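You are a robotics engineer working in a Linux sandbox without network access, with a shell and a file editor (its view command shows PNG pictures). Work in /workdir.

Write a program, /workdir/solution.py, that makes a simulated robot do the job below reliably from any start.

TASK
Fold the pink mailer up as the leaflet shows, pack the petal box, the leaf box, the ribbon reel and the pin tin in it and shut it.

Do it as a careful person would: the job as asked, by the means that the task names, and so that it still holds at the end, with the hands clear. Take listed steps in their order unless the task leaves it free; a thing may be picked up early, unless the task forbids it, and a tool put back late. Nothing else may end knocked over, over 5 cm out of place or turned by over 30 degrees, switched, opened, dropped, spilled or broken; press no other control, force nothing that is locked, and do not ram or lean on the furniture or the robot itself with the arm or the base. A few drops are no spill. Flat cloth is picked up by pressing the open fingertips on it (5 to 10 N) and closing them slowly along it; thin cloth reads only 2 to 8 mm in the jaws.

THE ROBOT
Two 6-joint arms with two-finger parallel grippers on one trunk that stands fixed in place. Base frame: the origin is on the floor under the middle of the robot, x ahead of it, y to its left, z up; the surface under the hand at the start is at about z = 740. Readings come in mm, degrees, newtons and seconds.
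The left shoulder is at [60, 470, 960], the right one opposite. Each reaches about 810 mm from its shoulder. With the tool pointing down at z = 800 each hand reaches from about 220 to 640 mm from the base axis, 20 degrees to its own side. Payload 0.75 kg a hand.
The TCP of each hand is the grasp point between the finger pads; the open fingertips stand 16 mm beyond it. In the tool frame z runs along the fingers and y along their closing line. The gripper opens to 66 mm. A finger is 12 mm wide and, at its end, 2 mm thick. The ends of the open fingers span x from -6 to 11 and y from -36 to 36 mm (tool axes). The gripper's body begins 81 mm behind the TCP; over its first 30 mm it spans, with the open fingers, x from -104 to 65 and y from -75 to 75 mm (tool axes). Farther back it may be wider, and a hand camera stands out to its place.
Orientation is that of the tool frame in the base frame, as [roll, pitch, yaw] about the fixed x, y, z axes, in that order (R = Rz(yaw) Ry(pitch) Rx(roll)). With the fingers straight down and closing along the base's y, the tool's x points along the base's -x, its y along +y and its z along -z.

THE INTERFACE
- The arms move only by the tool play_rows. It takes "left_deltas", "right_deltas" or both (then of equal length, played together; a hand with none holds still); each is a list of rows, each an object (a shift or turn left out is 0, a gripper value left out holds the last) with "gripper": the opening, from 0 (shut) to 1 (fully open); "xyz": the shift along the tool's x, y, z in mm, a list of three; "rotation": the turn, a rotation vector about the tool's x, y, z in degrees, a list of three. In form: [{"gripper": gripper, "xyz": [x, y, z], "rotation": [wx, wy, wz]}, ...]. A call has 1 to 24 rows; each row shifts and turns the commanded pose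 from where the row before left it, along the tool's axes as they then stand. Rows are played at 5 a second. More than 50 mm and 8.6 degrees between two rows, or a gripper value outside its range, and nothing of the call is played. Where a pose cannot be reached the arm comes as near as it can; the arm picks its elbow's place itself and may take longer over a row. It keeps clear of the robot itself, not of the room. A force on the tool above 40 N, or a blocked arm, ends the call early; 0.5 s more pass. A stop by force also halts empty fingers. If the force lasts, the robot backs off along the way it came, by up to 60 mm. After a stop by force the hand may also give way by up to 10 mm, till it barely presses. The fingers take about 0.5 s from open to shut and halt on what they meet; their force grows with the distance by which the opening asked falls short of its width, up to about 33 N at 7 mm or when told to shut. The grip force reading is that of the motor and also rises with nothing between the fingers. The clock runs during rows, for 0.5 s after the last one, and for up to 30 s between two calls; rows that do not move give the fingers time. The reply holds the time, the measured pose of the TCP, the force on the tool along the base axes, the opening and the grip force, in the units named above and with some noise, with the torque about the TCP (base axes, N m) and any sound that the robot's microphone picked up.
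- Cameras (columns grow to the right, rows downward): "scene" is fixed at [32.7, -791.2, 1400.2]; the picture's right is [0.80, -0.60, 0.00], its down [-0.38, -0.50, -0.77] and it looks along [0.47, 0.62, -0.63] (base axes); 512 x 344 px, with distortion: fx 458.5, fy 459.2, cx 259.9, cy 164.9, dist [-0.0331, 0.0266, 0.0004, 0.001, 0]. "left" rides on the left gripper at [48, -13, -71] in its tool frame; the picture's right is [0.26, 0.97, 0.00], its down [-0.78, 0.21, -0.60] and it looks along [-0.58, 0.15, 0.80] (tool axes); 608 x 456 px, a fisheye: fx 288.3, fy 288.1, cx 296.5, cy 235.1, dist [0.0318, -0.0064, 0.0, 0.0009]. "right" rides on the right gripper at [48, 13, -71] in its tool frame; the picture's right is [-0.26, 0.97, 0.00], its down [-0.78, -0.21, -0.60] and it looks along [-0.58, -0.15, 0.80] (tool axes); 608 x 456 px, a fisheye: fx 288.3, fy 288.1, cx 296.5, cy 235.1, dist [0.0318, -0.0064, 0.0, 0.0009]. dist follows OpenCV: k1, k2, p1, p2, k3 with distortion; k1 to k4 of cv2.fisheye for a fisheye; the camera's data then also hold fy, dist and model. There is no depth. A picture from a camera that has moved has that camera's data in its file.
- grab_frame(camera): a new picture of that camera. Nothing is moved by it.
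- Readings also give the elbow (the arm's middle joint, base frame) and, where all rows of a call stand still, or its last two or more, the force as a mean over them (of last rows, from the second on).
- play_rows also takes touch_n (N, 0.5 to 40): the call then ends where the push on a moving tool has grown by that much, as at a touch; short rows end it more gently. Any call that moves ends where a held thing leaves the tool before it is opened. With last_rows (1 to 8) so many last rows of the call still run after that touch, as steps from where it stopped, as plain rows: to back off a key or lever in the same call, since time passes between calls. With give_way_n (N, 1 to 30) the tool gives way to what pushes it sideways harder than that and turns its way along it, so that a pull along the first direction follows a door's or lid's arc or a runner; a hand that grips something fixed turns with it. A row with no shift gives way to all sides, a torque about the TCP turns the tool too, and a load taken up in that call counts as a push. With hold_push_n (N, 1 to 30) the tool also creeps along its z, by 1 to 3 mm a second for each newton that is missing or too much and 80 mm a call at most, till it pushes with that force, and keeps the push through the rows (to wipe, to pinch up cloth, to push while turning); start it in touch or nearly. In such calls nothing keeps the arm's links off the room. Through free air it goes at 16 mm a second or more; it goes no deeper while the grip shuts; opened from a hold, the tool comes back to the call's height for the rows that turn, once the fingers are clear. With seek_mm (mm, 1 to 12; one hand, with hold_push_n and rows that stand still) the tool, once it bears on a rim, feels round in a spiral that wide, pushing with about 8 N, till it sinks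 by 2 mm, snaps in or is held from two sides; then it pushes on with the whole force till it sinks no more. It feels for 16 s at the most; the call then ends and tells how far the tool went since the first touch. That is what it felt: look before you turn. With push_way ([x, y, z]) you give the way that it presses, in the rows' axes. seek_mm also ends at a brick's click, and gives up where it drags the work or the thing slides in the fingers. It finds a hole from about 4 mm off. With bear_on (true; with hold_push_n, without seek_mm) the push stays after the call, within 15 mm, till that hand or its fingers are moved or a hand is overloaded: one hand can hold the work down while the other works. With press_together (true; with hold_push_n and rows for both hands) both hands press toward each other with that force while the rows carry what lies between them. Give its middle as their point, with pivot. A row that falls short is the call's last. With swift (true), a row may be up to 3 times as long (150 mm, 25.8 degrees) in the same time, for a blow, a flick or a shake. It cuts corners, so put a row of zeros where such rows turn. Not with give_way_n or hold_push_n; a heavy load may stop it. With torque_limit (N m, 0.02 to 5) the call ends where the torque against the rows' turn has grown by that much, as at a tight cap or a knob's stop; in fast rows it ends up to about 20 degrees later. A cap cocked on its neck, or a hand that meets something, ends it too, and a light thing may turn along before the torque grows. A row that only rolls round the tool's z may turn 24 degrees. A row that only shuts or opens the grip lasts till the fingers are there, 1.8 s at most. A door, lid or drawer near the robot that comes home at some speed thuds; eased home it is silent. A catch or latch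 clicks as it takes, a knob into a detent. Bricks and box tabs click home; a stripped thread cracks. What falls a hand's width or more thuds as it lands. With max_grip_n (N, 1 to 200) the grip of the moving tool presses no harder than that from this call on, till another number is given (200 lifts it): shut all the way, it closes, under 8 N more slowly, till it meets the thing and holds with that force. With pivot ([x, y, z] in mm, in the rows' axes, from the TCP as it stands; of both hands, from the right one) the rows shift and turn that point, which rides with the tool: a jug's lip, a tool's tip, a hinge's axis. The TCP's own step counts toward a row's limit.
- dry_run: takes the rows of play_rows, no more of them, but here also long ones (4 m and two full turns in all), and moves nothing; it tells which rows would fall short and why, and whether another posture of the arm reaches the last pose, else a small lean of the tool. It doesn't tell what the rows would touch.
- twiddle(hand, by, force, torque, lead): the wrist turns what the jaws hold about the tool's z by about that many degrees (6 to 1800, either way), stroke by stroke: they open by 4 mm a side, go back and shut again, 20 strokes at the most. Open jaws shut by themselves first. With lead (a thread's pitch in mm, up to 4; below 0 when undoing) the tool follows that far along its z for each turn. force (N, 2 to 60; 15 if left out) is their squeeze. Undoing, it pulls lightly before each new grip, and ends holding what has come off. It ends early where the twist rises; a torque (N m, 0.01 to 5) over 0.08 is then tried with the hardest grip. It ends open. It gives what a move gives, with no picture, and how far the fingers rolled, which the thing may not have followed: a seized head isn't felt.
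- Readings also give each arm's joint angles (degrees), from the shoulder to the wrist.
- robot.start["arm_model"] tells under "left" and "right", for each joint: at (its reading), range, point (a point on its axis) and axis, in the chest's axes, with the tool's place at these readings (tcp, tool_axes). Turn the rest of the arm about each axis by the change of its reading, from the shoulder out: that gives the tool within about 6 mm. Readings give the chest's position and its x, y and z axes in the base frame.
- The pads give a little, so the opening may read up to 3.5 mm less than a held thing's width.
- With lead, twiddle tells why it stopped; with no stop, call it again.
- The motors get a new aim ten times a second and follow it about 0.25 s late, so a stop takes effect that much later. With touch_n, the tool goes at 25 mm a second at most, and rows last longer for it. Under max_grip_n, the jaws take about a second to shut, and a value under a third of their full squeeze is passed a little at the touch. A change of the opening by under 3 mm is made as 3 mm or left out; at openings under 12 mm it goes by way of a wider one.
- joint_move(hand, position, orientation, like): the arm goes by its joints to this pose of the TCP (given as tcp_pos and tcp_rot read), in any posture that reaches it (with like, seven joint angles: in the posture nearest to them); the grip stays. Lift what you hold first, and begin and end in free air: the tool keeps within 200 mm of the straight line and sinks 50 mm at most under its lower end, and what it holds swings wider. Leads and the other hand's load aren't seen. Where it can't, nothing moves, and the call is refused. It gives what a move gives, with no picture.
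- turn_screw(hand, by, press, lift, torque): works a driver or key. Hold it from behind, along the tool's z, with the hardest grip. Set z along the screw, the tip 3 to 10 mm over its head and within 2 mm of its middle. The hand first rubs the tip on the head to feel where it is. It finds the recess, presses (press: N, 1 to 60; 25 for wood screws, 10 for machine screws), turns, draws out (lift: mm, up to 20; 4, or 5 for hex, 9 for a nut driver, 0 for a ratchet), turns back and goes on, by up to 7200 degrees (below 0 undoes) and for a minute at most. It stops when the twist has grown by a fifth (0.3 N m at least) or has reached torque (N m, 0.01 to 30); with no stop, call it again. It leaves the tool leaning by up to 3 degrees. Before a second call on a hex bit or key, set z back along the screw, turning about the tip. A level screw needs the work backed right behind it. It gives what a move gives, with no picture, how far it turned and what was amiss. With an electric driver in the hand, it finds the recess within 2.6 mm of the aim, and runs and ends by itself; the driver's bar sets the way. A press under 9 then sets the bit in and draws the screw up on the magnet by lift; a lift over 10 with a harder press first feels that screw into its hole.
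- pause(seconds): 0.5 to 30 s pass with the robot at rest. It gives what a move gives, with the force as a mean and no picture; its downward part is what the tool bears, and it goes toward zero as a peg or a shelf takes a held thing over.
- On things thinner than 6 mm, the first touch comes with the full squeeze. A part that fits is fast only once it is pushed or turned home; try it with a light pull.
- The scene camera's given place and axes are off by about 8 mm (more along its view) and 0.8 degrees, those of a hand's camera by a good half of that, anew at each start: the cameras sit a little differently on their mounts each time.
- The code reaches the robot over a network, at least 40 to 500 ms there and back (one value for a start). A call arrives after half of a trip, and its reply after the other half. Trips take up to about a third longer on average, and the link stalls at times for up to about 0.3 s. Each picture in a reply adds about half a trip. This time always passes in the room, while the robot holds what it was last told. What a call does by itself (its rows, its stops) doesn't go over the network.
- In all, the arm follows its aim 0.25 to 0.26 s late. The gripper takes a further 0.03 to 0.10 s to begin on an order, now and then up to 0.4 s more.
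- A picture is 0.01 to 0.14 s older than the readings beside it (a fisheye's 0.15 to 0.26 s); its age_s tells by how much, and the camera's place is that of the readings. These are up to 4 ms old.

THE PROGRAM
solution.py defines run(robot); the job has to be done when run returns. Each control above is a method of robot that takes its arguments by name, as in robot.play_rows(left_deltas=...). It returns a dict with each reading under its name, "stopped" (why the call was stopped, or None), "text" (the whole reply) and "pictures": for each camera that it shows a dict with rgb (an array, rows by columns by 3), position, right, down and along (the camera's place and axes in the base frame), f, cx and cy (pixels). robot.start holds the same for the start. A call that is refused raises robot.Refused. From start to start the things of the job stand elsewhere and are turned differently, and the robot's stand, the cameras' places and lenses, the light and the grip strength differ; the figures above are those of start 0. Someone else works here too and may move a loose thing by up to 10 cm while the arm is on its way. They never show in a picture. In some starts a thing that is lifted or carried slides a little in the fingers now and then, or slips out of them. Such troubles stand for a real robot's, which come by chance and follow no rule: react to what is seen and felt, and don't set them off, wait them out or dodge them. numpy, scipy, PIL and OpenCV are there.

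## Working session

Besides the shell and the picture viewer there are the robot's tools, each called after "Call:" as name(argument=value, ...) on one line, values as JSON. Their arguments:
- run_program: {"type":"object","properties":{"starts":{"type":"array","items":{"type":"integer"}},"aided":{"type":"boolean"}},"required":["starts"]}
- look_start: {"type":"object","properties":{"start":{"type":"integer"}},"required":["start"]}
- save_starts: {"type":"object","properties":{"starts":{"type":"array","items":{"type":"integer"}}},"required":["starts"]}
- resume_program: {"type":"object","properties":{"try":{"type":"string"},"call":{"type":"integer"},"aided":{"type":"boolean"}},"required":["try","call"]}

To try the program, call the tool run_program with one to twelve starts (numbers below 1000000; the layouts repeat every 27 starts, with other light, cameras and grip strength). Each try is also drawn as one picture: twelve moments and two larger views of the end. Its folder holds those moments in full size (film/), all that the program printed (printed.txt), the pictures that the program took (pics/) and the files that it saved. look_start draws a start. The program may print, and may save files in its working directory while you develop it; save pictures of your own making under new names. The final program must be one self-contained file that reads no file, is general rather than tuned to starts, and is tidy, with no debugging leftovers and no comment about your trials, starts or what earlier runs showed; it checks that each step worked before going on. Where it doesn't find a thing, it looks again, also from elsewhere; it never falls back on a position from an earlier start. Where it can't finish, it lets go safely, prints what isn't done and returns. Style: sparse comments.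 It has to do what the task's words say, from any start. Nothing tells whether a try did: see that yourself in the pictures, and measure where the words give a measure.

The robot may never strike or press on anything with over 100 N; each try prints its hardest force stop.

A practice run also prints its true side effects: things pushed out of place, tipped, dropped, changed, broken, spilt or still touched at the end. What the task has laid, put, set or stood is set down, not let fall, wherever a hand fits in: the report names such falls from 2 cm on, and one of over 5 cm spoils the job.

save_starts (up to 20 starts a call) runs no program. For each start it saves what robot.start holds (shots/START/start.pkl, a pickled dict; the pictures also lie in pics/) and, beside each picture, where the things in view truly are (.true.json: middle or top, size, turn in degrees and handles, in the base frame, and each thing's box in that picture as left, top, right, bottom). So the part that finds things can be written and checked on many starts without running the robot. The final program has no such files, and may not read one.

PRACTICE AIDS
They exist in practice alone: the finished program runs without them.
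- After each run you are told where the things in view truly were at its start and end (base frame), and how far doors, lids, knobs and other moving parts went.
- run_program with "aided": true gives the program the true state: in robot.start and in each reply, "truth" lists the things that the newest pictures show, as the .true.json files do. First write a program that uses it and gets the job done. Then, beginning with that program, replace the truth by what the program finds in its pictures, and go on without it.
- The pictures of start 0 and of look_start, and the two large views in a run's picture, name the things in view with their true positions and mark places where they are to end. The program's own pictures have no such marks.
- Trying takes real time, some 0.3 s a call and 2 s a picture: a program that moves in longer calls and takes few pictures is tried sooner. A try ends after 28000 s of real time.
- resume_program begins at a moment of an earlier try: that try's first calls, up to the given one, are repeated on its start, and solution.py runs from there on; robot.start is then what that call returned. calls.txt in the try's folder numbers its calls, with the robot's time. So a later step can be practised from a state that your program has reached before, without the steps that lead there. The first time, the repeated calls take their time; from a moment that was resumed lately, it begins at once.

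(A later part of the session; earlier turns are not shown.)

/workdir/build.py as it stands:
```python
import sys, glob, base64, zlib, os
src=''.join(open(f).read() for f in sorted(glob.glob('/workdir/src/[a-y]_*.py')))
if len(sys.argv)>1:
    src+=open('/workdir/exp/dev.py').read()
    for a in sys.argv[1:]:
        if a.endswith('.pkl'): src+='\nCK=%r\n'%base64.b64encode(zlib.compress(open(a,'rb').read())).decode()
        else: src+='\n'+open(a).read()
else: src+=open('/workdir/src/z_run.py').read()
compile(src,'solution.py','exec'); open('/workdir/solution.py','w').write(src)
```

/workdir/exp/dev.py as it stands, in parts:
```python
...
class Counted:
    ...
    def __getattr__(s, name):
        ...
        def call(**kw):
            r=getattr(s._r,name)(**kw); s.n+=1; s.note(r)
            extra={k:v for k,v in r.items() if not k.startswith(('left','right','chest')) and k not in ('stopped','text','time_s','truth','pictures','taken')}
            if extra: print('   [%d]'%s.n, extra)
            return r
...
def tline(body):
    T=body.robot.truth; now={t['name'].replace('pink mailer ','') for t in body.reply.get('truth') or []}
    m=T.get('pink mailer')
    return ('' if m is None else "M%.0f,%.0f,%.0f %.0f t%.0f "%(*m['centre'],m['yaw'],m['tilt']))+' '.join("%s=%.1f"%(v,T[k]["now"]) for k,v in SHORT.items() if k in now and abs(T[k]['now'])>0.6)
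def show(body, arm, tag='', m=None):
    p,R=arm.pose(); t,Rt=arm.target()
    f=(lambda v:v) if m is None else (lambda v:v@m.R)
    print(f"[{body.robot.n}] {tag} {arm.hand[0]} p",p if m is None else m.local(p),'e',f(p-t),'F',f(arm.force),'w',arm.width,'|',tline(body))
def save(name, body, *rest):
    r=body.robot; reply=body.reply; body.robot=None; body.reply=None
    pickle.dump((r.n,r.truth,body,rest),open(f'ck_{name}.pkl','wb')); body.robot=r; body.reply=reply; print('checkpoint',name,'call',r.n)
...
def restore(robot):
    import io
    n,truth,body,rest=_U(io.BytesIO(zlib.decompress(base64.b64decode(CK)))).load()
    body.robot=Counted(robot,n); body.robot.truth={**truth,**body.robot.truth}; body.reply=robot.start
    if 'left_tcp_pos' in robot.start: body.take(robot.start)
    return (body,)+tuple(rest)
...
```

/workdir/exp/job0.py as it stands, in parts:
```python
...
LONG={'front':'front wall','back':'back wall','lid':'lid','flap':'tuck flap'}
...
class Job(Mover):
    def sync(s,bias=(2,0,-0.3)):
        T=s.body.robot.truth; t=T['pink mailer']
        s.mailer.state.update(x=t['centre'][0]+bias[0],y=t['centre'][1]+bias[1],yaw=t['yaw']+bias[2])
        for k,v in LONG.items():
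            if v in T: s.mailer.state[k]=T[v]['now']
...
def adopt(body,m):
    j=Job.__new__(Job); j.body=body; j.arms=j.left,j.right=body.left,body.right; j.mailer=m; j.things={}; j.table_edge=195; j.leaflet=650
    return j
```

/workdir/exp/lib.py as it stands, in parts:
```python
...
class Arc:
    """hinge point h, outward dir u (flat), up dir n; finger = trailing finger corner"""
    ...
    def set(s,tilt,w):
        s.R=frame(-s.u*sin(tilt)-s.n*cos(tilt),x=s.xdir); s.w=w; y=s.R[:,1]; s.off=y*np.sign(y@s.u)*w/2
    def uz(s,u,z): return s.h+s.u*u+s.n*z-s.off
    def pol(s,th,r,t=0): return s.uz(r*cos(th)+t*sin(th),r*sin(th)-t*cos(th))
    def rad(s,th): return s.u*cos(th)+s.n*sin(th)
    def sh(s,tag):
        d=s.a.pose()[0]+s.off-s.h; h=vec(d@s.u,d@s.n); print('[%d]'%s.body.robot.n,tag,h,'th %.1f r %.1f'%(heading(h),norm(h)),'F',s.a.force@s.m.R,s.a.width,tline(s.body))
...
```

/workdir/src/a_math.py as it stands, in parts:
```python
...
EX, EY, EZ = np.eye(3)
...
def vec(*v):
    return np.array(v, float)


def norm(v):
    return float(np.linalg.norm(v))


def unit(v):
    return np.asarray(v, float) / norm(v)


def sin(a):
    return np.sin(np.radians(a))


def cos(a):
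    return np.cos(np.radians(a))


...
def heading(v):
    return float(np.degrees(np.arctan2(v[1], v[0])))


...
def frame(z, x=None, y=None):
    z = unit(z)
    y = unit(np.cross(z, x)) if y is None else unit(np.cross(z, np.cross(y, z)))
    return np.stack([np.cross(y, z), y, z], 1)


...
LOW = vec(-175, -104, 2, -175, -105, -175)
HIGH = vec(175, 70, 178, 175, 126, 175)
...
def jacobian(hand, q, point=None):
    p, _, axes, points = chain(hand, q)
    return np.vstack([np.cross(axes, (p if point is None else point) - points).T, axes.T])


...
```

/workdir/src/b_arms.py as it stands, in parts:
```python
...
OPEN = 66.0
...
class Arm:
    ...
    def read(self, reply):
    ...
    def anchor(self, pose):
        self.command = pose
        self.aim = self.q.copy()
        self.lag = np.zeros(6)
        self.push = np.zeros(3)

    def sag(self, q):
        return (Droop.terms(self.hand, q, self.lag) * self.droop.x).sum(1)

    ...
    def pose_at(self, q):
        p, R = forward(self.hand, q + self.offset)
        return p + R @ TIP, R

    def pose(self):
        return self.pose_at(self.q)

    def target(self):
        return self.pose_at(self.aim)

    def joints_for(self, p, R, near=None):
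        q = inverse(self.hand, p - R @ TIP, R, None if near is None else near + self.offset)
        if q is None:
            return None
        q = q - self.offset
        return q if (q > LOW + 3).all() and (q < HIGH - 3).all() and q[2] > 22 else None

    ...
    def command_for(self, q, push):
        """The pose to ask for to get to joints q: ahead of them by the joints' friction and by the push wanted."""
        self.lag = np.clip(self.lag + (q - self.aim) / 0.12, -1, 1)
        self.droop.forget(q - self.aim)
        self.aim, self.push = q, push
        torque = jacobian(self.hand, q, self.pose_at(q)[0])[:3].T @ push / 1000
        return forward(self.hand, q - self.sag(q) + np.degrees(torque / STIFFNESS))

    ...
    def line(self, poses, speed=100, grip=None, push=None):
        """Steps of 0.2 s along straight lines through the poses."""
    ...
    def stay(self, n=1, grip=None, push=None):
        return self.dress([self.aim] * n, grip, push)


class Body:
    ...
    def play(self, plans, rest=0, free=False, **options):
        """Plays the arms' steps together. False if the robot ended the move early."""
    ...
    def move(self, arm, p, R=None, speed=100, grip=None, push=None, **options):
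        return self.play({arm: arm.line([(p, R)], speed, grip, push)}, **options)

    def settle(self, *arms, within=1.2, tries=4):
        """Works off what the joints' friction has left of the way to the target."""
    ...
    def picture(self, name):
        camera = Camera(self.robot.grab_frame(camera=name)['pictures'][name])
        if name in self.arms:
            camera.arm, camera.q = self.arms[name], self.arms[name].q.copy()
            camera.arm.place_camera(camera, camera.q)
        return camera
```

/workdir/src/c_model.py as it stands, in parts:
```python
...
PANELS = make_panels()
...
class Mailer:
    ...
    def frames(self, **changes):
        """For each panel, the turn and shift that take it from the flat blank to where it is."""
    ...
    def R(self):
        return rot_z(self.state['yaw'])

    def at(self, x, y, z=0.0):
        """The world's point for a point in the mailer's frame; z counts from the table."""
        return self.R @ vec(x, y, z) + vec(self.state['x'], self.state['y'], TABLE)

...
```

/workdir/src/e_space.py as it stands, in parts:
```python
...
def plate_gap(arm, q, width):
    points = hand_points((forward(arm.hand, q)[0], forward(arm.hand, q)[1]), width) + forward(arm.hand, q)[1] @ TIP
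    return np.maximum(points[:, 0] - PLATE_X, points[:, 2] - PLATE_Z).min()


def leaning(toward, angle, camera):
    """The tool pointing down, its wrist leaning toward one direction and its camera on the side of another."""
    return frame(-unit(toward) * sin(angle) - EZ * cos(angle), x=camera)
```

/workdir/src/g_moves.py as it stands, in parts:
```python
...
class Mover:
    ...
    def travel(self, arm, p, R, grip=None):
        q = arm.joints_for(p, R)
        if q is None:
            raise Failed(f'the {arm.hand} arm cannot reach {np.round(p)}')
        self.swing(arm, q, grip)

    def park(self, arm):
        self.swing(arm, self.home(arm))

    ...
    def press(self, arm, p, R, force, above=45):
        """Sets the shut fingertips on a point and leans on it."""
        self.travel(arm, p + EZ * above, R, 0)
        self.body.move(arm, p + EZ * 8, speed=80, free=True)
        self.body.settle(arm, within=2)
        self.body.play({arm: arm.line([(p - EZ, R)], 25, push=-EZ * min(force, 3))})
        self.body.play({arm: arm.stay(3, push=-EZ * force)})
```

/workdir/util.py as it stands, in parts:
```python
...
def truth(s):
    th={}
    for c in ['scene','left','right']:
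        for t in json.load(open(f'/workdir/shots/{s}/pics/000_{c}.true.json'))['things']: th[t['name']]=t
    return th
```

```bash
cd /workdir; cat > exp/e10.py <<'E'
def run(robot):
    body,m=restore(robot); L,R=body.left,body.right; j=adopt(body,m); j.sync()
    j.press(R,m.at(-10,0,3),leaning(m.R@vec(0.7,0.7,0),35,-EX),22); show(body,R,'hold',m)
    first=True
    for tilt,f in ((18,5),(18,9),(8,5),(8,9),(0,9),(28,9)):
        A=Arc(body,L,m,(-30,-54.5,1.4),(0,-1,0),tilt,30,(1,0,0)); r=53.2; print('tilt',tilt,'f',f)
        if first: j.travel(L,A.uz(r+5,45),A.R,30); first=False
        body.move(L,A.uz(r+5,6),A.R,free=True); body.settle(L)
        body.move(L,A.uz(r+5,-2),speed=20,push=-2.5*EZ); A.sh('down')
        body.move(L,A.uz(r-1,-1.6),speed=20,push=-A.u*f-1.5*EZ); A.sh('push')
        d=L.pose()[0]+A.off-A.h; r=d@A.u; z=d[2]
        body.play({L:L.line([(A.pol(th,r,-z),None) for th in (6,12)],30,push=-A.rad(12)*f)}); A.sh(12)
        body.play({L:L.stay(10)}); A.sh('wait')
        body.move(L,A.pol(12,r+10),speed=40,push=[0,0,0]); A.sh('off')
E
python3 build.py exp/lib.py exp/job0.py exp/e10.py runs/017_start17/ck_p1.pkl
```

```text
(no output)
```

Call:
resume_program(try="runs/017_start17", call=82, aided=true)

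```text
start 17: the program crashed; ended at 228 s after 47 calls; force stops 0; side effects: kit box is still touched; picture: runs/019_start17/film.png
truly, at the start (base frame, mm): pink mailer middle [313.0, 48.0, 741.0], turned -88.0 degrees; petal box middle [377.0, 341.0, 749.0], turned -130.0 degrees; pink mailer inside top [317.0, 48.0, 743.0], turned -88.0 degrees; leaf box middle [284.0, -254.0, 748.0], turned -111.0 degrees; ribbon reel middle [543.0, 245.0, 749.0], turned -92.0 degrees; pin tin middle [466.0, -199.0, 748.0], turned -123.0 degrees; pink mailer left inner wall middle [307.0, 222.0, 741.0], turned to 0.0 degrees (shut 90.0, open 0.0); pink mailer left wall top middle [308.0, 193.0, 741.0], turned to 0.0 degrees (shut 90.0, open 0.0); pink mailer left outer wall middle [309.0, 163.0, 741.0], turned to -0.0 degrees (shut 90.0, open 0.0); pink mailer left back ear middle [389.0, 160.0, 741.0], turned to 0.0 degrees (shut 90.0, open 0.0); pink mailer right wall top middle [318.0, -96.0, 741.0], turned to 0.0 degrees (shut 90.0, open 0.0); pink mailer right inner wall middle [319.0, -126.0, 741.0], turned to 0.0 degrees (shut 90.0, open 0.0); pink mailer right front ear middle [237.0, -63.0, 741.0], turned to -0.0 degrees (shut 90.0, open 0.0); pink mailer right outer wall middle [317.0, -67.0, 741.0], turned to -0.0 degrees (shut 90.0, open 0.0); pink mailer left front ear middle [230.0, 154.0, 741.0], turned to -0.0 degrees (shut 90.0, open 0.0); pink mailer left lid wing middle [471.0, 150.0, 741.0], turned to 0.0 degrees (shut 90.0, open 0.0)
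truly, at the end (base frame, mm): pink mailer middle [359.0, 19.0, 741.0], turned -132.0 degrees; petal box middle [377.0, 341.0, 749.0], turned -130.0 degrees; pink mailer inside top [362.0, 16.0, 743.0], turned -132.0 degrees; leaf box middle [330.0, -400.0, 748.0], turned -111.0 degrees; ribbon reel middle [543.0, 245.0, 749.0], turned -92.0 degrees; pink mailer front wall middle [299.0, 73.0, 741.0], turned to 0.0 degrees (shut 90.0, open 0.0); pink mailer back wall middle [420.0, -35.0, 742.0], turned to 0.0 degrees (shut 90.0, open 0.0); pink mailer left front ear middle [373.0, 153.0, 742.0], turned to 0.0 degrees (shut 90.0, open 0.0); pink mailer left outer wall middle [436.0, 104.0, 742.0], turned to 0.1 degrees (shut 90.0, open 0.0); pink mailer right outer wall middle [283.0, -67.0, 742.0], turned to 0.2 degrees (shut 90.0, open 0.0); pink mailer left back ear middle [491.0, 46.0, 742.0], turned to 0.1 degrees (shut 90.0, open 0.0); pink mailer right back ear middle [346.0, -115.0, 742.0], turned to 0.1 degrees (shut 90.0, open 0.0); pink mailer left wall top middle [456.0, 127.0, 742.0], turned to 0.1 degrees (shut 90.0, open 0.0); pink mailer right front ear middle [228.0, -9.0, 742.0], turned to 0.0 degrees (shut 90.0, open 0.0); pink mailer lid middle [479.0, -88.0, 742.0], turned to -0.0 degrees (shut 90.0, open 0.0); pink mailer left inner wall middle [476.0, 148.0, 742.0], turned to -0.0 degrees (shut 90.0, open 0.0)
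truly, parts that move: pink mailer left inner wall turns from 90 (shut) to 0 (open) degrees: 0 at the start, 0 to 0 on the way, -0 at the end; pink mailer left wall top turns from 90 (shut) to 0 (open) degrees: 0 at the start, 0 to 0.1 on the way, 0.1 at the end; pink mailer left outer wall turns from 90 (shut) to 0 (open) degrees: -0 at the start, -0 to 0.1 on the way, 0.1 at the end; pink mailer left back ear turns from 90 (shut) to 0 (open) degrees: 0 at the start, 0 to 0.1 on the way, 0.1 at the end; pink mailer right wall top turns from 90 (shut) to 0 (open) degrees: 0 at the start, 0 to 0 on the way, 0 at the end; pink mailer right inner wall turns from 90 (shut) to 0 (open) degrees: 0 at the start, 0 to 0 on the way, -0 at the end; pink mailer right front ear turns from 90 (shut) to 0 (open) degrees: -0 at the start, -0 to -0 on the way, 0 at the end; pink mailer right outer wall turns from 90 (shut) to 0 (open) degrees: -0 at the start, -0 to 0.2 on the way, 0.2 at the end
n [57.9  0.8] th 0.8 r 57.9 F [-2.  -6.7 11. ] 30.2 M355,23,741 -130 t0 
[101] push [49.6  1. ] th 1.1 r 49.6 F [ -0.4 -16.4   7.8] 31.6 M356,22,741 -131 t0 
[102] 12 [33.6 17. ] th 26.9 r 37.7 F [-0.3  0.  -3. ] 30.0 M356,22,741 -131 t0 F=1.1
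[103] wait [32.8 17.8] th 28.6 r 37.3 F [ 0.7  0.2 -3.7] 30.0 M356,22,741 -131 t0 F=1.1
[104] off [59.2 12.7] th 12.1 r 60.6 F [ 1.6  5.3 -4.8] 30.0 M356,22,741 -131 t0 F=1.1
tilt 8 f 5
[107] down [54.8  0.4] th 0.4 r 54.8 F [ 0.9 -1.6 10.3] 30.4 M356,22,741 -131 t0 F=1.1
[108] push [48.8  0.8] th 0.9 r 48.8 F [  0.6 -12.2   7.3] 30.9 M356,22,741 -131 t0 F=1.0
[109] 12 [48.7  4.2] th 4.9 r 48.9 F [ 2.7 -6.6 -6.6] 30.9 M356,22,741 -131 t0 F=5.4
[110] wait [48.4  5.1] th 6.0 r 48.7 F [ 1.6 -6.9 -5.5] 31.1 M356,21,741 -131 t0 F=6.2
[111] off [57.4 11.4] th 11.2 r 58.6 F [ 0.4  5.4 -3.5] 30.0 M356,21,741 -131 t0 
tilt 8 f 9
[113] down [59.1  0.1] th 0.1 r 59.1 F [-1.5 -2.1 16.4] 30.5 M356,21,741 -131 t0 
[114] push [48.2  0.8] th 1.0 r 48.2 F [  0.3 -16.6   7.7] 31.8 M356,21,741 -131 t0 
[115] 12 [47.9  3.1] th 3.7 r 48.0 F [  1.8 -11.2  -5.8] 31.5 M357,21,741 -131 t0 F=3.3
[116] wait [47.4  4.2] th 5.0 r 47.6 F [  1.1 -10.5  -5.7] 31.6 M357,21,741 -131 t0 F=4.2
[117] off [57.5 10.5] th 10.3 r 58.5 F [-0.4  5.1 -4.5] 30.0 M357,21,741 -131 t0 
tilt 0 f 9
[120] down [57.9  3.2] th 3.2 r 57.9 F [-1.  -7.4 15.3] 28.8 M357,21,741 -131 t0 
[121] push [46.7  2.2] th 2.7 r 46.7 F [ -1.2 -23.6  13.3] 30.8 M357,21,741 -131 t0 
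[122] 12 [24.7 15.6] th 32.3 r 29.2 F [ 1.2  2.2 -4.1] 30.0 M359,19,741 -132 t0 
[123] wait [24.  16.3] th 34.1 r 29.0 F [ 0.5  2.1 -3.7] 30.0 M359,19,741 -132 t0 
[124] off [55.5  9.8] th 10.0 r 56.4 F [ 0.8  5.8 -3.6] 30.0 M359,19,741 -132 t0 
tilt 28 f 9
Traceback (most recent call last):
  File "solution.py", line 953, in run
    body.move(L,A.uz(r+5,-2),speed=20,push=-2.5*EZ); A.sh('down')
    ~~~~~~~~~^^^^^^^^^^^^^^^^^^^^^^^^^^^^^^^^^^^^^^
  File "solution.py", line 375, in move
    return self.play({arm: arm.line([(p, R)], speed, grip, push)}, **options)
                           ~~~~~~~~^^^^^^^^^^^^^^^^^^^^^^^^^^^^^
  File "solution.py", line 304, in line
    raise Failed(f'the {self.hand} arm cannot reach {np.round(b[0])}')
<run_path>.Failed: the left arm cannot reach [300. 109. 746.]
```

```bash
cd /workdir; cat runs/019_start17/printed.txt | head -20; ls runs/019_start17/pics | head; tail -3 runs/019_start17/calls.txt | cut -c1-300
```

```text
[86] hold r p [-9.9 -0.9  3.4] e [ 0.1 -0.9  1.4] F [-0.2 -1.9 28. ] w 0.0 | M355,23,741 -130 t0 
tilt 18 f 5
[92] down [57.4  0.7] th 0.7 r 57.4 F [-1.5 -5.2  9.8] 30.1 M355,23,741 -130 t0 
[93] push [51.5  0.9] th 1.0 r 51.5 F [  0.5 -12.3   9.4] 30.9 M355,23,741 -130 t0 
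[94] 12 [48.3 10.2] th 12.0 r 49.4 F [ 0.5  0.5 -3.3] 30.0 M355,23,741 -130 t0 
[95] wait [43.4 14.3] th 18.2 r 45.7 F [-0.2 -0.3 -3.6] 30.0 M355,23,741 -130 t0 
[96] off [58.6 12.7] th 12.3 r 59.9 F [ 0.9  5.3 -3.8] 30.0 M355,23,741 -130 t0 
tilt 18 f 9
[100] down [57.9  0.8] th 0.8 r 57.9 F [-2.  -6.7 11. ] 30.2 M355,23,741 -130 t0 
[101] push [49.6  1. ] th 1.1 r 49.6 F [ -0.4 -16.4   7.8] 31.6 M356,22,741 -131 t0 
[102] 12 [33.6 17. ] th 26.9 r 37.7 F [-0.3  0.  -3. ] 30.0 M356,22,741 -131 t0 F=1.1
[103] wait [32.8 17.8] th 28.6 r 37.3 F [ 0.7  0.2 -3.7] 30.0 M356,22,741 -131 t0 F=1.1
[104] off [59.2 12.7] th 12.1 r 60.6 F [ 1.6  5.3 -4.8] 30.0 M356,22,741 -131 t0 F=1.1
tilt 8 f 5
[107] down [54.8  0.4] th 0.4 r 54.8 F [ 0.9 -1.6 10.3] 30.4 M356,22,741 -131 t0 F=1.1
[108] push [48.8  0.8] th 0.9 r 48.8 F [  0.6 -12.2   7.3] 30.9 M356,22,741 -131 t0 F=1.0
[109] 12 [48.7  4.2] th 4.9 r 48.9 F [ 2.7 -6.6 -6.6] 30.9 M356,22,741 -131 t0 F=5.4
[110] wait [48.4  5.1] th 6.0 r 48.7 F [ 1.6 -6.9 -5.5] 31.1 M356,21,741 -131 t0 F=6.2
[111] off [57.4 11.4] th 11.2 r 58.6 F [ 0.4  5.4 -3.5] 30.0 M356,21,741 -131 t0 
tilt 8 f 9
127 226.0 s play_rows
128 226.9 s play_rows
129 227.9 s play_rowsls: cannot access 'runs/019_start17/pics': No such file or directory
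```

```bash
cd /workdir; cat >> exp/lib.py <<'E'
def now(body,name): return body.robot.truth[LONG[name]]['now']
def pry2(j,A,r,f,ths,name,travel=True):
    body,a=A.body,A.a
    if travel: j.travel(a,A.uz(r+5,45),A.R,A.w)
    body.move(a,A.uz(r+5,6),A.R,free=True); body.settle(a)
    body.move(a,A.uz(r+5,-2),speed=20,push=-2.5*EZ)
    body.move(a,A.uz(r-1,-1.6),speed=20,push=-A.u*f-1.5*EZ); A.sh('push')
    d=a.pose()[0]+A.off-A.h; r=d@A.u; z=d[2]
    for th in ths:
        body.move(a,A.pol(th,r,-z),speed=40,push=-A.rad(th)*f); A.sh(th)
        if now(body,name)<2 and th>10:
            body.move(a,A.pol(th,r+10),speed=40,push=[0,0,0]); return None
    return r
E
cat > exp/e10.py <<'E'
def run(robot):
    body,m=restore(robot); L,R=body.left,body.right; j=adopt(body,m); j.sync()
    j.press(R,m.at(-10,0,3),leaning(m.R@vec(0.7,0.7,0),35,-EX),22); show(body,R,'hold',m)
    first=True
    for tilt,f in ((7,9),(7,13),(12,13)):
        A=Arc(body,L,m,(-30,-54.5,1.4),(0,-1,0),tilt,30,(1,0,0)); print('tilt',tilt,'f',f)
        r=pry2(j,A,53.2,f,(8,16,24,32,40,48),'front',first); first=False
        if r: break
    else: return
    body.move(L,A.pol(48,r+12),speed=40,push=[0,0,0]); A.sh('off')
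    A.set(20,30)
    th=now(body,'front')
    for k in (0,1):
        body.move(L,A.pol(max(th-15,10),r+10),A.R); body.move(L,A.pol(max(th-15,10),r-8),A.R)
        for t in (40,55,70,85,97,107):
            body.move(L,A.pol(t,r-8,1.4),speed=30); A.sh(t)
        body.move(L,A.pol(70,r-8,1.4),speed=40); A.sh('back')
        if k==0: body.picture('scene'); A.h=A.h+EZ*0
        if k==0: body.move(L,A.pol(max(th-15,10),r-8))
    body.move(L,L.target()[0]+EZ*40); A.sh('up')
E
python3 build.py exp/lib.py exp/job0.py exp/e10.py runs/017_start17/ck_p1.pkl
```

```text
(no output)
```

Call:
resume_program(try="runs/017_start17", call=82, aided=true)

```text
start 17: the program ran to its end; ended at 197 s after 31 calls; force stops 0; side effects: kit box is still touched; picture: runs/020_start17/film.png
truly, at the start (base frame, mm): pink mailer middle [313.0, 48.0, 741.0], turned -88.0 degrees; petal box middle [377.0, 341.0, 749.0], turned -130.0 degrees; pink mailer inside top [317.0, 48.0, 743.0], turned -88.0 degrees; leaf box middle [284.0, -254.0, 748.0], turned -111.0 degrees; ribbon reel middle [543.0, 245.0, 749.0], turned -92.0 degrees; pin tin middle [466.0, -199.0, 748.0], turned -123.0 degrees; pink mailer left inner wall middle [307.0, 222.0, 741.0], turned to 0.0 degrees (shut 90.0, open 0.0); pink mailer left wall top middle [308.0, 193.0, 741.0], turned to 0.0 degrees (shut 90.0, open 0.0); pink mailer left outer wall middle [309.0, 163.0, 741.0], turned to -0.0 degrees (shut 90.0, open 0.0); pink mailer left back ear middle [389.0, 160.0, 741.0], turned to 0.0 degrees (shut 90.0, open 0.0); pink mailer right wall top middle [318.0, -96.0, 741.0], turned to 0.0 degrees (shut 90.0, open 0.0); pink mailer right inner wall middle [319.0, -126.0,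 741.0], turned to 0.0 degrees (shut 90.0, open 0.0); pink mailer right front ear middle [237.0, -63.0, 741.0], turned to -0.0 degrees (shut 90.0, open 0.0); pink mailer right outer wall middle [317.0, -67.0, 741.0], turned to -0.0 degrees (shut 90.0, open 0.0); pink mailer left front ear middle [230.0, 154.0, 741.0], turned to -0.0 degrees (shut 90.0, open 0.0); pink mailer left lid wing middle [471.0, 150.0, 741.0], turned to 0.0 degrees (shut 90.0, open 0.0)
truly, at the end (base frame, mm): pink mailer middle [366.0, 13.0, 741.0], turned -135.0 degrees; petal box middle [377.0, 341.0, 749.0], turned -130.0 degrees; pink mailer inside top [369.0, 10.0, 743.0], turned -135.0 degrees; ribbon reel middle [543.0, 245.0, 749.0], turned -92.0 degrees; pink mailer front wall middle [309.0, 69.0, 742.0], turned to 1.0 degrees (shut 90.0, open 0.0); pink mailer back wall middle [424.0, -44.0, 742.0], turned to 0.0 degrees (shut 90.0, open 0.0); pink mailer left front ear middle [386.0, 146.0, 742.0], turned to 0.1 degrees (shut 90.0, open 0.0); pink mailer left outer wall middle [447.0, 95.0, 742.0], turned to 0.1 degrees (shut 90.0, open 0.0); pink mailer right outer wall middle [286.0, -69.0, 742.0], turned to 0.2 degrees (shut 90.0, open 0.0); pink mailer left back ear middle [499.0, 34.0, 742.0], turned to 0.1 degrees (shut 90.0, open 0.0); pink mailer right back ear middle [347.0, -121.0, 742.0], turned to 0.1 degrees (shut 90.0, open 0.0); pink mailer right front ear middle [233.0, -9.0, 742.0], turned to 0.1 degrees (shut 90.0, open 0.0); pink mailer left wall top middle [468.0, 116.0, 742.0], turned to 0.1 degrees (shut 90.0, open 0.0); pink mailer right wall top middle [265.0, -91.0, 742.0], turned to 0.0 degrees (shut 90.0, open 0.0); pink mailer lid middle [481.0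, -100.0, 742.0], turned to -0.0 degrees (shut 90.0, open 0.0); pink mailer left inner wall middle [489.0, 137.0, 742.0], turned to -0.0 degrees (shut 90.0, open 0.0)
truly, parts that move: pink mailer left inner wall turns from 90 (shut) to 0 (open) degrees: 0 at the start, 0 to 0 on the way, -0 at the end; pink mailer left wall top turns from 90 (shut) to 0 (open) degrees: 0 at the start, 0 to 0.1 on the way, 0.1 at the end; pink mailer left outer wall turns from 90 (shut) to 0 (open) degrees: -0 at the start, -0 to 0.1 on the way, 0.1 at the end; pink mailer left back ear turns from 90 (shut) to 0 (open) degrees: 0 at the start, 0 to 0.1 on the way, 0.1 at the end; pink mailer right wall top turns from 90 (shut) to 0 (open) degrees: 0 at the start, 0 to 0 on the way, 0 at the end; pink mailer right inner wall turns from 90 (shut) to 0 (open) degrees: 0 at the start, 0 to 0 on the way, -0 at the end; pink mailer right front ear turns from 90 (shut) to 0 (open) degrees: -0 at the start, -0 to 0.1 on the way, 0.1 at the end; pink mailer right outer wall turns from 90 (shut) to 0 (open) degrees: -0 at the start, -0 to 0.2 on the way, 0.2 at the end
[86] hold r p [-10.2  -0.2   3.5] e [-0.2 -0.2  1.5] F [-0.6 -1.  28.2] w 0.0 | M355,23,741 -130 t0 
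tilt 7 f 9
[93] push [48.3  0.7] th 0.8 r 48.3 F [  1.2 -16.   12.2] 31.9 M356,21,741 -131 t0 
[94] 8 [44.7  3.2] th 4.0 r 44.8 F [  1.8 -10.9  -4.7] 31.4 M358,19,741 -132 t0 F=2.2
[95] 16 [44.6  6.3] th 8.1 r 45.0 F [ 2.9 -8.2 -6.8] 31.4 M358,19,741 -132 t0 F=5.7
[96] 24 [44.2 10.2] th 12.9 r 45.3 F [ 3.7 -8.8 -6.8] 31.2 M358,19,741 -132 t0 F=10.1
[97] 32 [28.3 25.7] th 42.3 r 38.2 F [ 0.3  0.7 -3.7] 30.0 M358,19,741 -132 t0 
tilt 7 f 13
[101] push [40.5  2.2] th 3.2 r 40.5 F [ -0.7 -15.1   2.8] 31.6 M361,16,741 -133 t0 
[102] 8 [13.5 15.8] th 49.4 r 20.8 F [-1.1 -4.1 -0.1] 30.0 M366,12,741 -135 t0 F=1.0
[103] 16 [13.7 19. ] th 54.1 r 23.4 F [-0.1 -0.3 -4.1] 30.0 M366,12,741 -135 t0 F=1.0
tilt 12 f 13
[110] push [25.9  9.2] th 19.4 r 27.5 F [-0.7 -3.8  2. ] 30.0 M366,13,741 -135 t0 F=1.0
[111] 8 [-2.2 24.8] th 95.1 r 24.9 F [-1.3 -5.3  1.7] 30.0 M366,13,741 -135 t0 F=1.0
[112] 16 [-2.9 27. ] th 96.2 r 27.2 F [ 0.3 -2.9 -0.3] 30.0 M366,13,741 -135 t0 F=1.0
```

```bash
cd /workdir; cat >> exp/lib.py <<'E'
def anchor_pry(j,a,h,u,xdir,r,name,N=22,tilts=(-4,-10,-17,-24,-30),w=57,G=200,t0=3.2):
    body,m=j.body,j.mailer; h=m.at(*h); u=m.R@vec(*u); xdir=m.R@vec(*xdir)
    Rt=lambda t:frame(-u*sin(t)-EZ*cos(t),x=xdir)
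    out=lambda R:R[:,1]*np.sign(R[:,1]@u)
    def sh(tag):
        p,R=a.pose(); o=out(R)*a.width/2
        print('[%d]'%body.robot.n,tag,'lead',vec((p-o-h)@u,(p-o-h)[2]),'trail',vec((p+o-h)@u,(p+o-h)[2]),'F',vec(a.force@u,a.force@np.cross(EZ,u),a.force[2]),a.width,body.reply[a.hand+'_grasp_force'],tline(body))
    c=h+u*(r+4-33)
    j.travel(a,c+EZ*45,Rt(t0),66); print(a.q)
    body.move(a,c+EZ*7,free=True); body.settle(a)
    body.move(a,c-EZ*1,speed=20,push=-3*EZ); body.play({a:a.stay(3,push=-N*EZ)}); sh('down')
    body.play({a:a.stay(3,grip=w)},max_grip_n=G); sh('squeeze')
    lead=a.target()[0]-out(Rt(t0))*a.width/2
    for t in tilts:
        t1=np.degrees(np.arcsin(-a.target()[1][:,2]@u))
        body.play({a:a.line([(lead+out(Rt(k))*a.width/2,Rt(k)) for k in np.linspace(t1,t,3)[1:]],40)}); sh(t)
    body.play({a:a.stay(3,grip=66)},max_grip_n=200); sh('open')
    body.play({a:a.stay(3,push=[0,0,0])}); body.move(a,a.target()[0]+EZ*30); sh('up')
E
cat > exp/e11.py <<'E'
def run(robot):
    body,m=restore(robot); L,R=body.left,body.right; j=adopt(body,m); j.sync()
    anchor_pry(j,L,(-35,-54.5,1.4),(0,-1,0),(1,0,0),53.2,'front'); j.sync()
    anchor_pry(j,L,(-148.1,0,1.4),(-1,0,0),(0,-1,0),51.3,'left inner',G=10,w=54); j.park(L); j.sync()
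    anchor_pry(j,R,(20,212.7,1.4),(0,1,0),(1,0,0),47.8,'flap',G=14,w=54)
E
python3 build.py exp/lib.py exp/job0.py exp/e11.py runs/017_start17/ck_p1.pkl
```

```text
(no output)
```

Call:
resume_program(try="runs/017_start17", call=82, aided=true)

```text
start 17: the program crashed; ended at 199 s after 29 calls; force stops 1, the hardest at 50 N; side effects: none; picture: runs/021_start17/film.png
truly, at the start (base frame, mm): pink mailer middle [313.0, 48.0, 741.0], turned -88.0 degrees; petal box middle [377.0, 341.0, 749.0], turned -130.0 degrees; pink mailer inside top [317.0, 48.0, 743.0], turned -88.0 degrees; leaf box middle [284.0, -254.0, 748.0], turned -111.0 degrees; ribbon reel middle [543.0, 245.0, 749.0], turned -92.0 degrees; pin tin middle [466.0, -199.0, 748.0], turned -123.0 degrees; pink mailer left inner wall middle [307.0, 222.0, 741.0], turned to 0.0 degrees (shut 90.0, open 0.0); pink mailer left wall top middle [308.0, 193.0, 741.0], turned to 0.0 degrees (shut 90.0, open 0.0); pink mailer left outer wall middle [309.0, 163.0, 741.0], turned to -0.0 degrees (shut 90.0, open 0.0); pink mailer left back ear middle [389.0, 160.0, 741.0], turned to 0.0 degrees (shut 90.0, open 0.0); pink mailer right wall top middle [318.0, -96.0, 741.0], turned to 0.0 degrees (shut 90.0, open 0.0); pink mailer right inner wall middle [319.0, -126.0, 741.0], turned to 0.0 degrees (shut 90.0, open 0.0); pink mailer right front ear middle [237.0, -63.0, 741.0], turned to -0.0 degrees (shut 90.0, open 0.0); pink mailer right outer wall middle [317.0, -67.0, 741.0], turned to -0.0 degrees (shut 90.0, open 0.0); pink mailer left front ear middle [230.0, 154.0, 741.0], turned to -0.0 degrees (shut 90.0, open 0.0); pink mailer left lid wing middle [471.0, 150.0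, 741.0], turned to 0.0 degrees (shut 90.0, open 0.0)
truly, at the end (base frame, mm): pink mailer middle [366.0, 6.0, 742.0], turned -123.0 degrees; petal box middle [377.0, 341.0, 749.0], turned -130.0 degrees; pink mailer inside top [369.0, 4.0, 743.0], turned -123.0 degrees; leaf box middle [330.0, -400.0, 748.0], turned -111.0 degrees; ribbon reel middle [543.0, 245.0, 749.0], turned -92.0 degrees; pink mailer right inner wall middle [270.0, -139.0, 742.0], turned to -0.0 degrees (shut 90.0, open 0.0); pink mailer left front ear middle [359.0, 141.0, 742.0], turned to 0.0 degrees (shut 90.0, open 0.0); pink mailer right lid wing middle [448.0, -163.0, 742.0], turned to 0.0 degrees (shut 90.0, open 0.0); pink mailer right back ear middle [372.0, -128.0, 742.0], turned to 0.0 degrees (shut 90.0, open 0.0); pink mailer right wall top middle [286.0, -115.0, 742.0], turned to -0.0 degrees (shut 90.0, open 0.0); pink mailer left inner wall middle [462.0, 152.0, 742.0], turned to -0.3 degrees (shut 90.0, open 0.0); pink mailer left wall top middle [446.0, 127.0, 742.0], turned to 0.9 degrees (shut 90.0, open 0.0); pink mailer right outer wall middle [302.0, -90.0, 742.0], turned to 0.0 degrees (shut 90.0, open 0.0); pink mailer left outer wall middle [429.0, 102.0, 742.0], turned to -0.0 degrees (shut 90.0, open 0.0); pink mailer front wall middle [298.0, 51.0, 742.0], turned to 0.0 degrees (shut 90.0, open 0.0); pink mailer right front ear middle [239.0, -40.0, 742.0], turned to 0.0 degrees (shut 90.0, open 0.0)
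truly, parts that move: pink mailer left inner wall turns from 90 (shut) to 0 (open) degrees: 0 at the start, -0.3 to 13.7 on the way, -0.3 at the end; pink mailer left wall top turns from 90 (shut) to 0 (open) degrees: 0 at the start, 0 to 12.1 on the way, 0.9 at the end; pink mailer left outer wall turns from 90 (shut) to 0 (open) degrees: -0 at the start, -0.1 to -0 on the way, -0 at the end; pink mailer left back ear turns from 90 (shut) to 0 (open) degrees: 0 at the start, 0 to 0.1 on the way, 0.1 at the end; pink mailer right wall top turns from 90 (shut) to 0 (open) degrees: 0 at the start, 0 to 0 on the way, -0 at the end; pink mailer right inner wall turns from 90 (shut) to 0 (open) degrees: 0 at the start, 0 to 0 on the way, -0 at the end; pink mailer right front ear turns from 90 (shut) to 0 (open) degrees: -0 at the start, -0 to -0 on the way, 0 at the end; pink mailer right outer wall turns from 90 (shut) to 0 (open) degrees: -0 at the start, -0 to -0 on the way, 0 at the end
rdest at 50 N'}
[ 37.3  44.2  70.7   1.9  66.4 -14.5]
   [97] {'stops so far': '1, the hardest at 50 N'}
   [98] {'stops so far': '1, the hardest at 50 N'}
   [99] {'stops so far': '1, the hardest at 50 N'}
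   [100] {'stops so far': '1, the hardest at 50 N'}
   [101] {'stops so far': '1, the hardest at 50 N'}
[101] down lead [-8.2  2.7] trail [57.5 -0.2] F [-0.5  3.2 21.2] 65.7 0.0 M354,23,742 -130 t0 
   [102] {'stops so far': '1, the hardest at 50 N'}
[102] squeeze lead [-3.4  2.4] trail [54.6 -0.4] F [-0.5  3.7 20.9] 58.0 9.2 M357,26,742 -130 t0 
   [103] {'stops so far': '1, the hardest at 50 N'}
[103] -4 lead [-4.2  2.8] trail [53.2  4.9] F [ 4.3 -5.7 13.1] 57.5 8.3 M358,24,742 -129 t0 Lt=2.8 Li=2.7
   [104] {'stops so far': '1, the hardest at 50 N'}
[104] -10 lead [-4.5  2.9] trail [51.   9.4] F [ 4.8 -4.3 13.9] 55.9 7.4 M360,19,742 -127 t0 Lt=5.0 Li=5.3
   [105] {'stops so far': '1, the hardest at 50 N'}
[105] -17 lead [-6.2  3.1] trail [48.2 14.4] F [ 7.2  4.4 21.2] 55.7 7.5 M362,16,742 -126 t0 Lt=7.6 Li=8.1
   [106] {'stops so far': '1, the hardest at 50 N'}
[106] -24 lead [-7.6  3.3] trail [45.2 19.3] F [ 9.1  6.3 25.9] 55.4 6.7 M364,13,742 -124 t0 Lt=10.0 Li=11.1
   [107] {'stops so far': '1, the hardest at 50 N'}
[107] -30 lead [-8.7  3.7] trail [42.4 23.7] F [10.8  7.5 28.5] 55.3 6.6 M366,10,742 -123 t0 Lt=12.1 Li=13.7
   [108] {'stops so far': '1, the hardest at 50 N'}
[108] open lead [-9.4  3.7] trail [48.4 27.2] F [10.1  8.7 29.3] 62.9 0.0 M366,9,742 -123 t0 Lt=0.9
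   [109] {'stops so far': '1, the hardest at 50 N'}
   [110] {'stops so far': '1, the hardest at 50 N'}
[110] up lead [-13.9  31.8] trail [43.4 64.5] F [ 0.  -1.7 -3.7] 65.9 0.1 M366,6,742 -123 t0 Lt=0.9
   [111] {'stops so far': '1, the hardest at 50 N'}
Traceback (most recent call last):
  File "solution.py", line 980, in run
    anchor_pry(j,R,(20,212.7,1.4),(0,1,0),(1,0,0),47.8,'flap',G=14,w=54)
    ~~~~~~~~~~^^^^^^^^^^^^^^^^^^^^^^^^^^^^^^^^^^^^^^^^^^^^^^^^^^^^^^^^^^
  File "solution.py", line 934, in anchor_pry
    j.travel(a,c+EZ*45,Rt(t0),66); print(a.q)
    ~~~~~~~~^^^^^^^^^^^^^^^^^^^^^
  File "solution.py", line 810, in travel
    raise Failed(f'the {arm.hand} arm cannot reach {np.round(p)}')
<run_path>.Failed: the right arm cannot reach [ 551. -138.  786.]
```

```bash
cd /workdir; sed -i "s/'pictures','taken')/'pictures','taken','stops so far')/" exp/dev.py; grep -v "^   \[" runs/021_start17/printed.txt | head -20 | cut -c1-250
```

```text
[55.5 30.9 97.2 -2.9 50.8 96.1]
[86] down lead [-8.2  4.1] trail [57.6  0.4] F [-1.6 -0.2 33. ] 65.9 0.1 M354,22,742 -130 t0 
STOP stopped in row 1 (left hand): the force on the tool passed its limit at 50 N (the readings are from after the stop); the commanded pose is now the measured one []
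[87] squeeze lead [-0.8  3.1] trail [56.   0.4] F [-0.   0.5 -0.8] 56.8 0.1 M353,23,742 -130 t0 
[88] -4 lead [-8.5 11.4] trail [51.5 14.3] F [ 6.2 -1.1  1.7] 60.1 0.1 M354,23,742 -130 t0 
[89] -10 lead [-6.7 11.7] trail [52.7 20.8] F [ 7.1 -1.9  1.4] 60.1 0.0 M354,23,742 -130 t0 
[90] -17 lead [-6.4 11.5] trail [51.4 28. ] F [ 7.4 -0.7  1.5] 60.1 0.1 M354,23,742 -130 t0 
[91] -24 lead [-6.6 12.4] trail [48.9 35.3] F [ 7.5 -1.5  1.9] 60.1 0.1 M354,23,742 -130 t0 
[92] -30 lead [-7.8 11.9] trail [45.  40.7] F [ 8.8 -2.9  1.3] 60.1 0.0 M354,23,742 -130 t0 
[93] open lead [-10.4  10.1] trail [47.3 41.8] F [ 9.  -1.4  2.4] 65.9 0.1 M354,23,742 -130 t0 
[95] up lead [-7.5 34.9] trail [49.9 67.4] F [ 0.2  0.8 -3.5] 65.9 0.0 M354,23,742 -130 t0 
[ 37.3  44.2  70.7   1.9  66.4 -14.5]
[101] down lead [-8.2  2.7] trail [57.5 -0.2] F [-0.5  3.2 21.2] 65.7 0.0 M354,23,742 -130 t0 
[102] squeeze lead [-3.4  2.4] trail [54.6 -0.4] F [-0.5  3.7 20.9] 58.0 9.2 M357,26,742 -130 t0 
[103] -4 lead [-4.2  2.8] trail [53.2  4.9] F [ 4.3 -5.7 13.1] 57.5 8.3 M358,24,742 -129 t0 Lt=2.8 Li=2.7
[104] -10 lead [-4.5  2.9] trail [51.   9.4] F [ 4.8 -4.3 13.9] 55.9 7.4 M360,19,742 -127 t0 Lt=5.0 Li=5.3
[105] -17 lead [-6.2  3.1] trail [48.2 14.4] F [ 7.2  4.4 21.2] 55.7 7.5 M362,16,742 -126 t0 Lt=7.6 Li=8.1
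[106] -24 lead [-7.6  3.3] trail [45.2 19.3] F [ 9.1  6.3 25.9] 55.4 6.7 M364,13,742 -124 t0 Lt=10.0 Li=11.1
[107] -30 lead [-8.7  3.7] trail [42.4 23.7] F [10.8  7.5 28.5] 55.3 6.6 M366,10,742 -123 t0 Lt=12.1 Li=13.7
[108] open lead [-9.4  3.7] trail [48.4 27.2] F [10.1  8.7 29.3] 62.9 0.0 M366,9,742 -123 t0 Lt=0.9
```

```bash
cd /workdir; cat runs/017_start17/printed.txt | cut -c1-200
```

```text
[45] grasp r p [ 465.2 -200.6  742.3] e [-2.8 -1.6 -2.7] F [-4.4 -2.8  3.6] w 42.3 | M313,48,741 -88 t0 
7.5
[59] grasp r p [ 284.7 -253.6  743.1] e [-1.3  0.4 -1.9] F [ 0.2 -0.2  4.8] w 35.1 | M313,48,741 -88 t0 
6.9
[70] press l p [-107.7  -29.6    4.2] e [2.3 0.4 2.2] F [-4.7 -2.7 15.6] w 0.0 | M314,46,742 -88 t0 
[74] press r p [ 63.  136.    3.9] e [-2.   1.   1.9] F [ 2.2 -2.9  7.8] w 0.0 | M315,46,742 -88 t0 
[76] dragged l p [410.5 120.7 743.7] e [-4.3  0.5  1.7] F [-10.5   6.3  14.7] w 0.0 | M352,22,741 -130 t0 
[76] dragged r p [ 380.4 -121.5  744.2] e [ 6.1 -4.5  2.2] F [4.8 1.7 2.2] w 0.0 | M352,22,741 -130 t0 
M354,22,742 -130 t0 
checkpoint p1 call 82
```

```bash
cd /workdir; python3 - <<'E'
import re
s=open('src/b_arms.py').read()
s=s.replace("""        self.push = np.zeros(3)

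    def sag""","""        self.push = np.zeros(3)
        self.lever = 0.0

    def sag""")
s=s.replace("""        torque = jacobian(self.hand, q, self.pose_at(q)[0])[:3].T @ push / 1000
""","""        p, R = self.pose_at(q)
        torque = jacobian(self.hand, q, p + R[:, 1] * self.lever)[:3].T @ push / 1000
""")
open('src/b_arms.py','w').write(s)
E
cat > src/h_folds.py <<'E'


# ---------------------------------------------------------------- folding

class Crease:
    """The plane across a crease at one place along it. Angles count from the panel's flat position."""

    def __init__(self, mailer, name, along, camera=1):
        parent, point, axis = PANELS[name][:3]
        R, p = mailer.frames()[parent]
        self.origin = R @ (vec(*point, 0) + np.abs(axis) * along) + p
        self.axis, self.up = R @ axis, R[:, 2]
        self.out = np.cross(self.up, self.axis)
        self.camera = self.axis * camera

    def ray(self, angle):
        return self.out * cos(angle) + self.up * sin(angle)

    def at(self, angle, radius, under=0.0):
        return self.origin + self.ray(angle) * radius + self.ray(angle - 90) * under

    def plane(self, p):
        return vec((p - self.origin) @ self.out, (p - self.origin) @ self.up)

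    def tool(self, angle):
        return frame(-self.ray(angle), x=self.camera)

    def outer_finger(self, p, angle, width):
        """The pose, with the wrist toward that angle, that has the outer fingertip at p."""
        return p + self.ray(angle + 90) * width / 2, self.tool(angle)


def ease(arm, poses, width=OPEN):
    """How far the arm stays from its limits along these poses; below zero it cannot follow them."""
    least, q = 40.0, None
    for pose in poses:
        q = arm.joints_for(*pose, q)
        if q is None:
            return -50.0
        least = min(least, (q - LOW).min() - 8, (HIGH - q).min() - 8, q[2] - 30, q[4] - 14, plate_gap(arm, q, width))
    return least
E
cat > exp/f1.py <<'E'
def fsh(j,a,c,tag):
    p,R=a.pose(); body=j.body; z=c.plane(c.origin-R[:,2]); psi=heading(z); o=c.ray(psi-90)*a.width/2; t=c.plane(p+o)
    print('[%d]'%body.robot.n,tag,'in',c.plane(p-o),'out',t,'th %.0f r %.0f psi %.0f ax %.0f'%(heading(t),norm(t),psi,(p-c.origin)@c.axis),'F',vec(a.force@c.out,a.force@c.axis,a.force@c.up),a.width,body.reply[a.hand+'_grasp_force'],tline(body))
def pry_poses(c,r,lean):
    anchor=c.at(0,r+4-OPEN,-1.4)
    return [(anchor+c.ray(a-90)*OPEN/2,c.tool(a)) for a in (87,90+lean/2,90+lean)]
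def best_crease(j,a,name,alongs,plan):
    opts=[Crease(j.mailer,name,al,cam) for al in alongs for cam in (1,-1)]
    sc=[ease(a,plan(c)) for c in opts]; print(name,np.array(sc))
    return opts[int(np.argmax(sc))]
def pry(j,a,name,alongs,r,lean,N=14,G=8,n=4):
    body=j.body; c=best_crease(j,a,name,alongs,lambda c:pry_poses(c,r,lean)); p,R=pry_poses(c,r,lean)[0]
    j.travel(a,p+EZ*45,R,OPEN); body.move(a,p+EZ*6,free=True); body.settle(a)
    body.move(a,p-EZ*1.5,speed=20,push=-3*EZ); side=np.sign(R[:,1]@c.out); a.lever=-side*15
    body.play({a:a.stay(3,push=-N*EZ)}); fsh(j,a,c,'down')
    body.play({a:a.stay(3,grip=50)},max_grip_n=G); fsh(j,a,c,'squeeze')
    w=a.width; anchor=a.target()[0]-c.ray(-3)*w/2; a.lever=-side*w/2; last=87
    for t in np.linspace(87,90+lean,n+1)[1:]:
        body.play({a:a.line([(anchor+c.ray(k-90)*w/2,c.tool(k)) for k in np.linspace(last,t,4)[1:]],50)}); fsh(j,a,c,'%.0f'%t); last=t
    body.play({a:a.stay(2,push=-3*EZ)})
    body.play({a:a.stay(3,grip=OPEN)},max_grip_n=200); fsh(j,a,c,'open')
    body.play({a:a.stay(2,push=np.zeros(3))}); a.lever=0
    body.move(a,a.target()[0]+c.ray(last-30)*45); fsh(j,a,c,'up')
def drag(s,pl,pr,goal,f=10):
    b,m=s.body,s.mailer; a0=vec(*[m.state[k] for k in ('x','y','yaw')]); pts={s.left:pl,s.right:pr}
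    Rs={a:leaning(EY*a.side,25,-EX) for a in s.arms}
    for a in s.arms: s.press(a,m.at(*pts[a],3),Rs[a],f)
    n=12; plans={}
    for a in s.arms:
        path=[Mailer(*(a0+(vec(*goal)-a0)*i/n)).at(*pts[a],2) for i in range(n+1)]
        plans[a]=[]
        for u,v in zip(path,path[1:]):
            for t in (0.5,1): plans[a].append((a.joints_for(u+(v-u)*t,Rs[a],a.aim),0,-EZ*f+unit(v-u)*f*0.3))
    b.play(plans,rest=1)
    for a in s.arms: show(b,a,'dragged')
    b.play({a:a.stay(2,push=[0,0,0]) for a in s.arms}); b.play({a:a.line([(a.target()[0]+EZ*50,None)]) for a in s.arms})
E
cat > exp/e12.py <<'E'
def run(robot):
    body,m=restore(robot); L,R=body.left,body.right; j=adopt(body,m); j.sync(); L.lever=R.lever=0
    drag(j,(-40,-80),(30,150),(350,40,-155)); j.park(L); j.sync(); print(tline(body))
    pry(j,R,'flap',(-30,0,30),47.8,45); j.park(R); j.sync()
    pry(j,L,'front',(-40,40),53.2,45); j.park(L); j.sync()
    body.picture('scene'); body.play({L:L.stay(1)}); j.sync(); print(tline(body)); save('p2',body,m)
E
python3 build.py exp/lib.py exp/job0.py exp/f1.py exp/e12.py runs/017_start17/ck_p1.pkl
```

```text
(no output)
```

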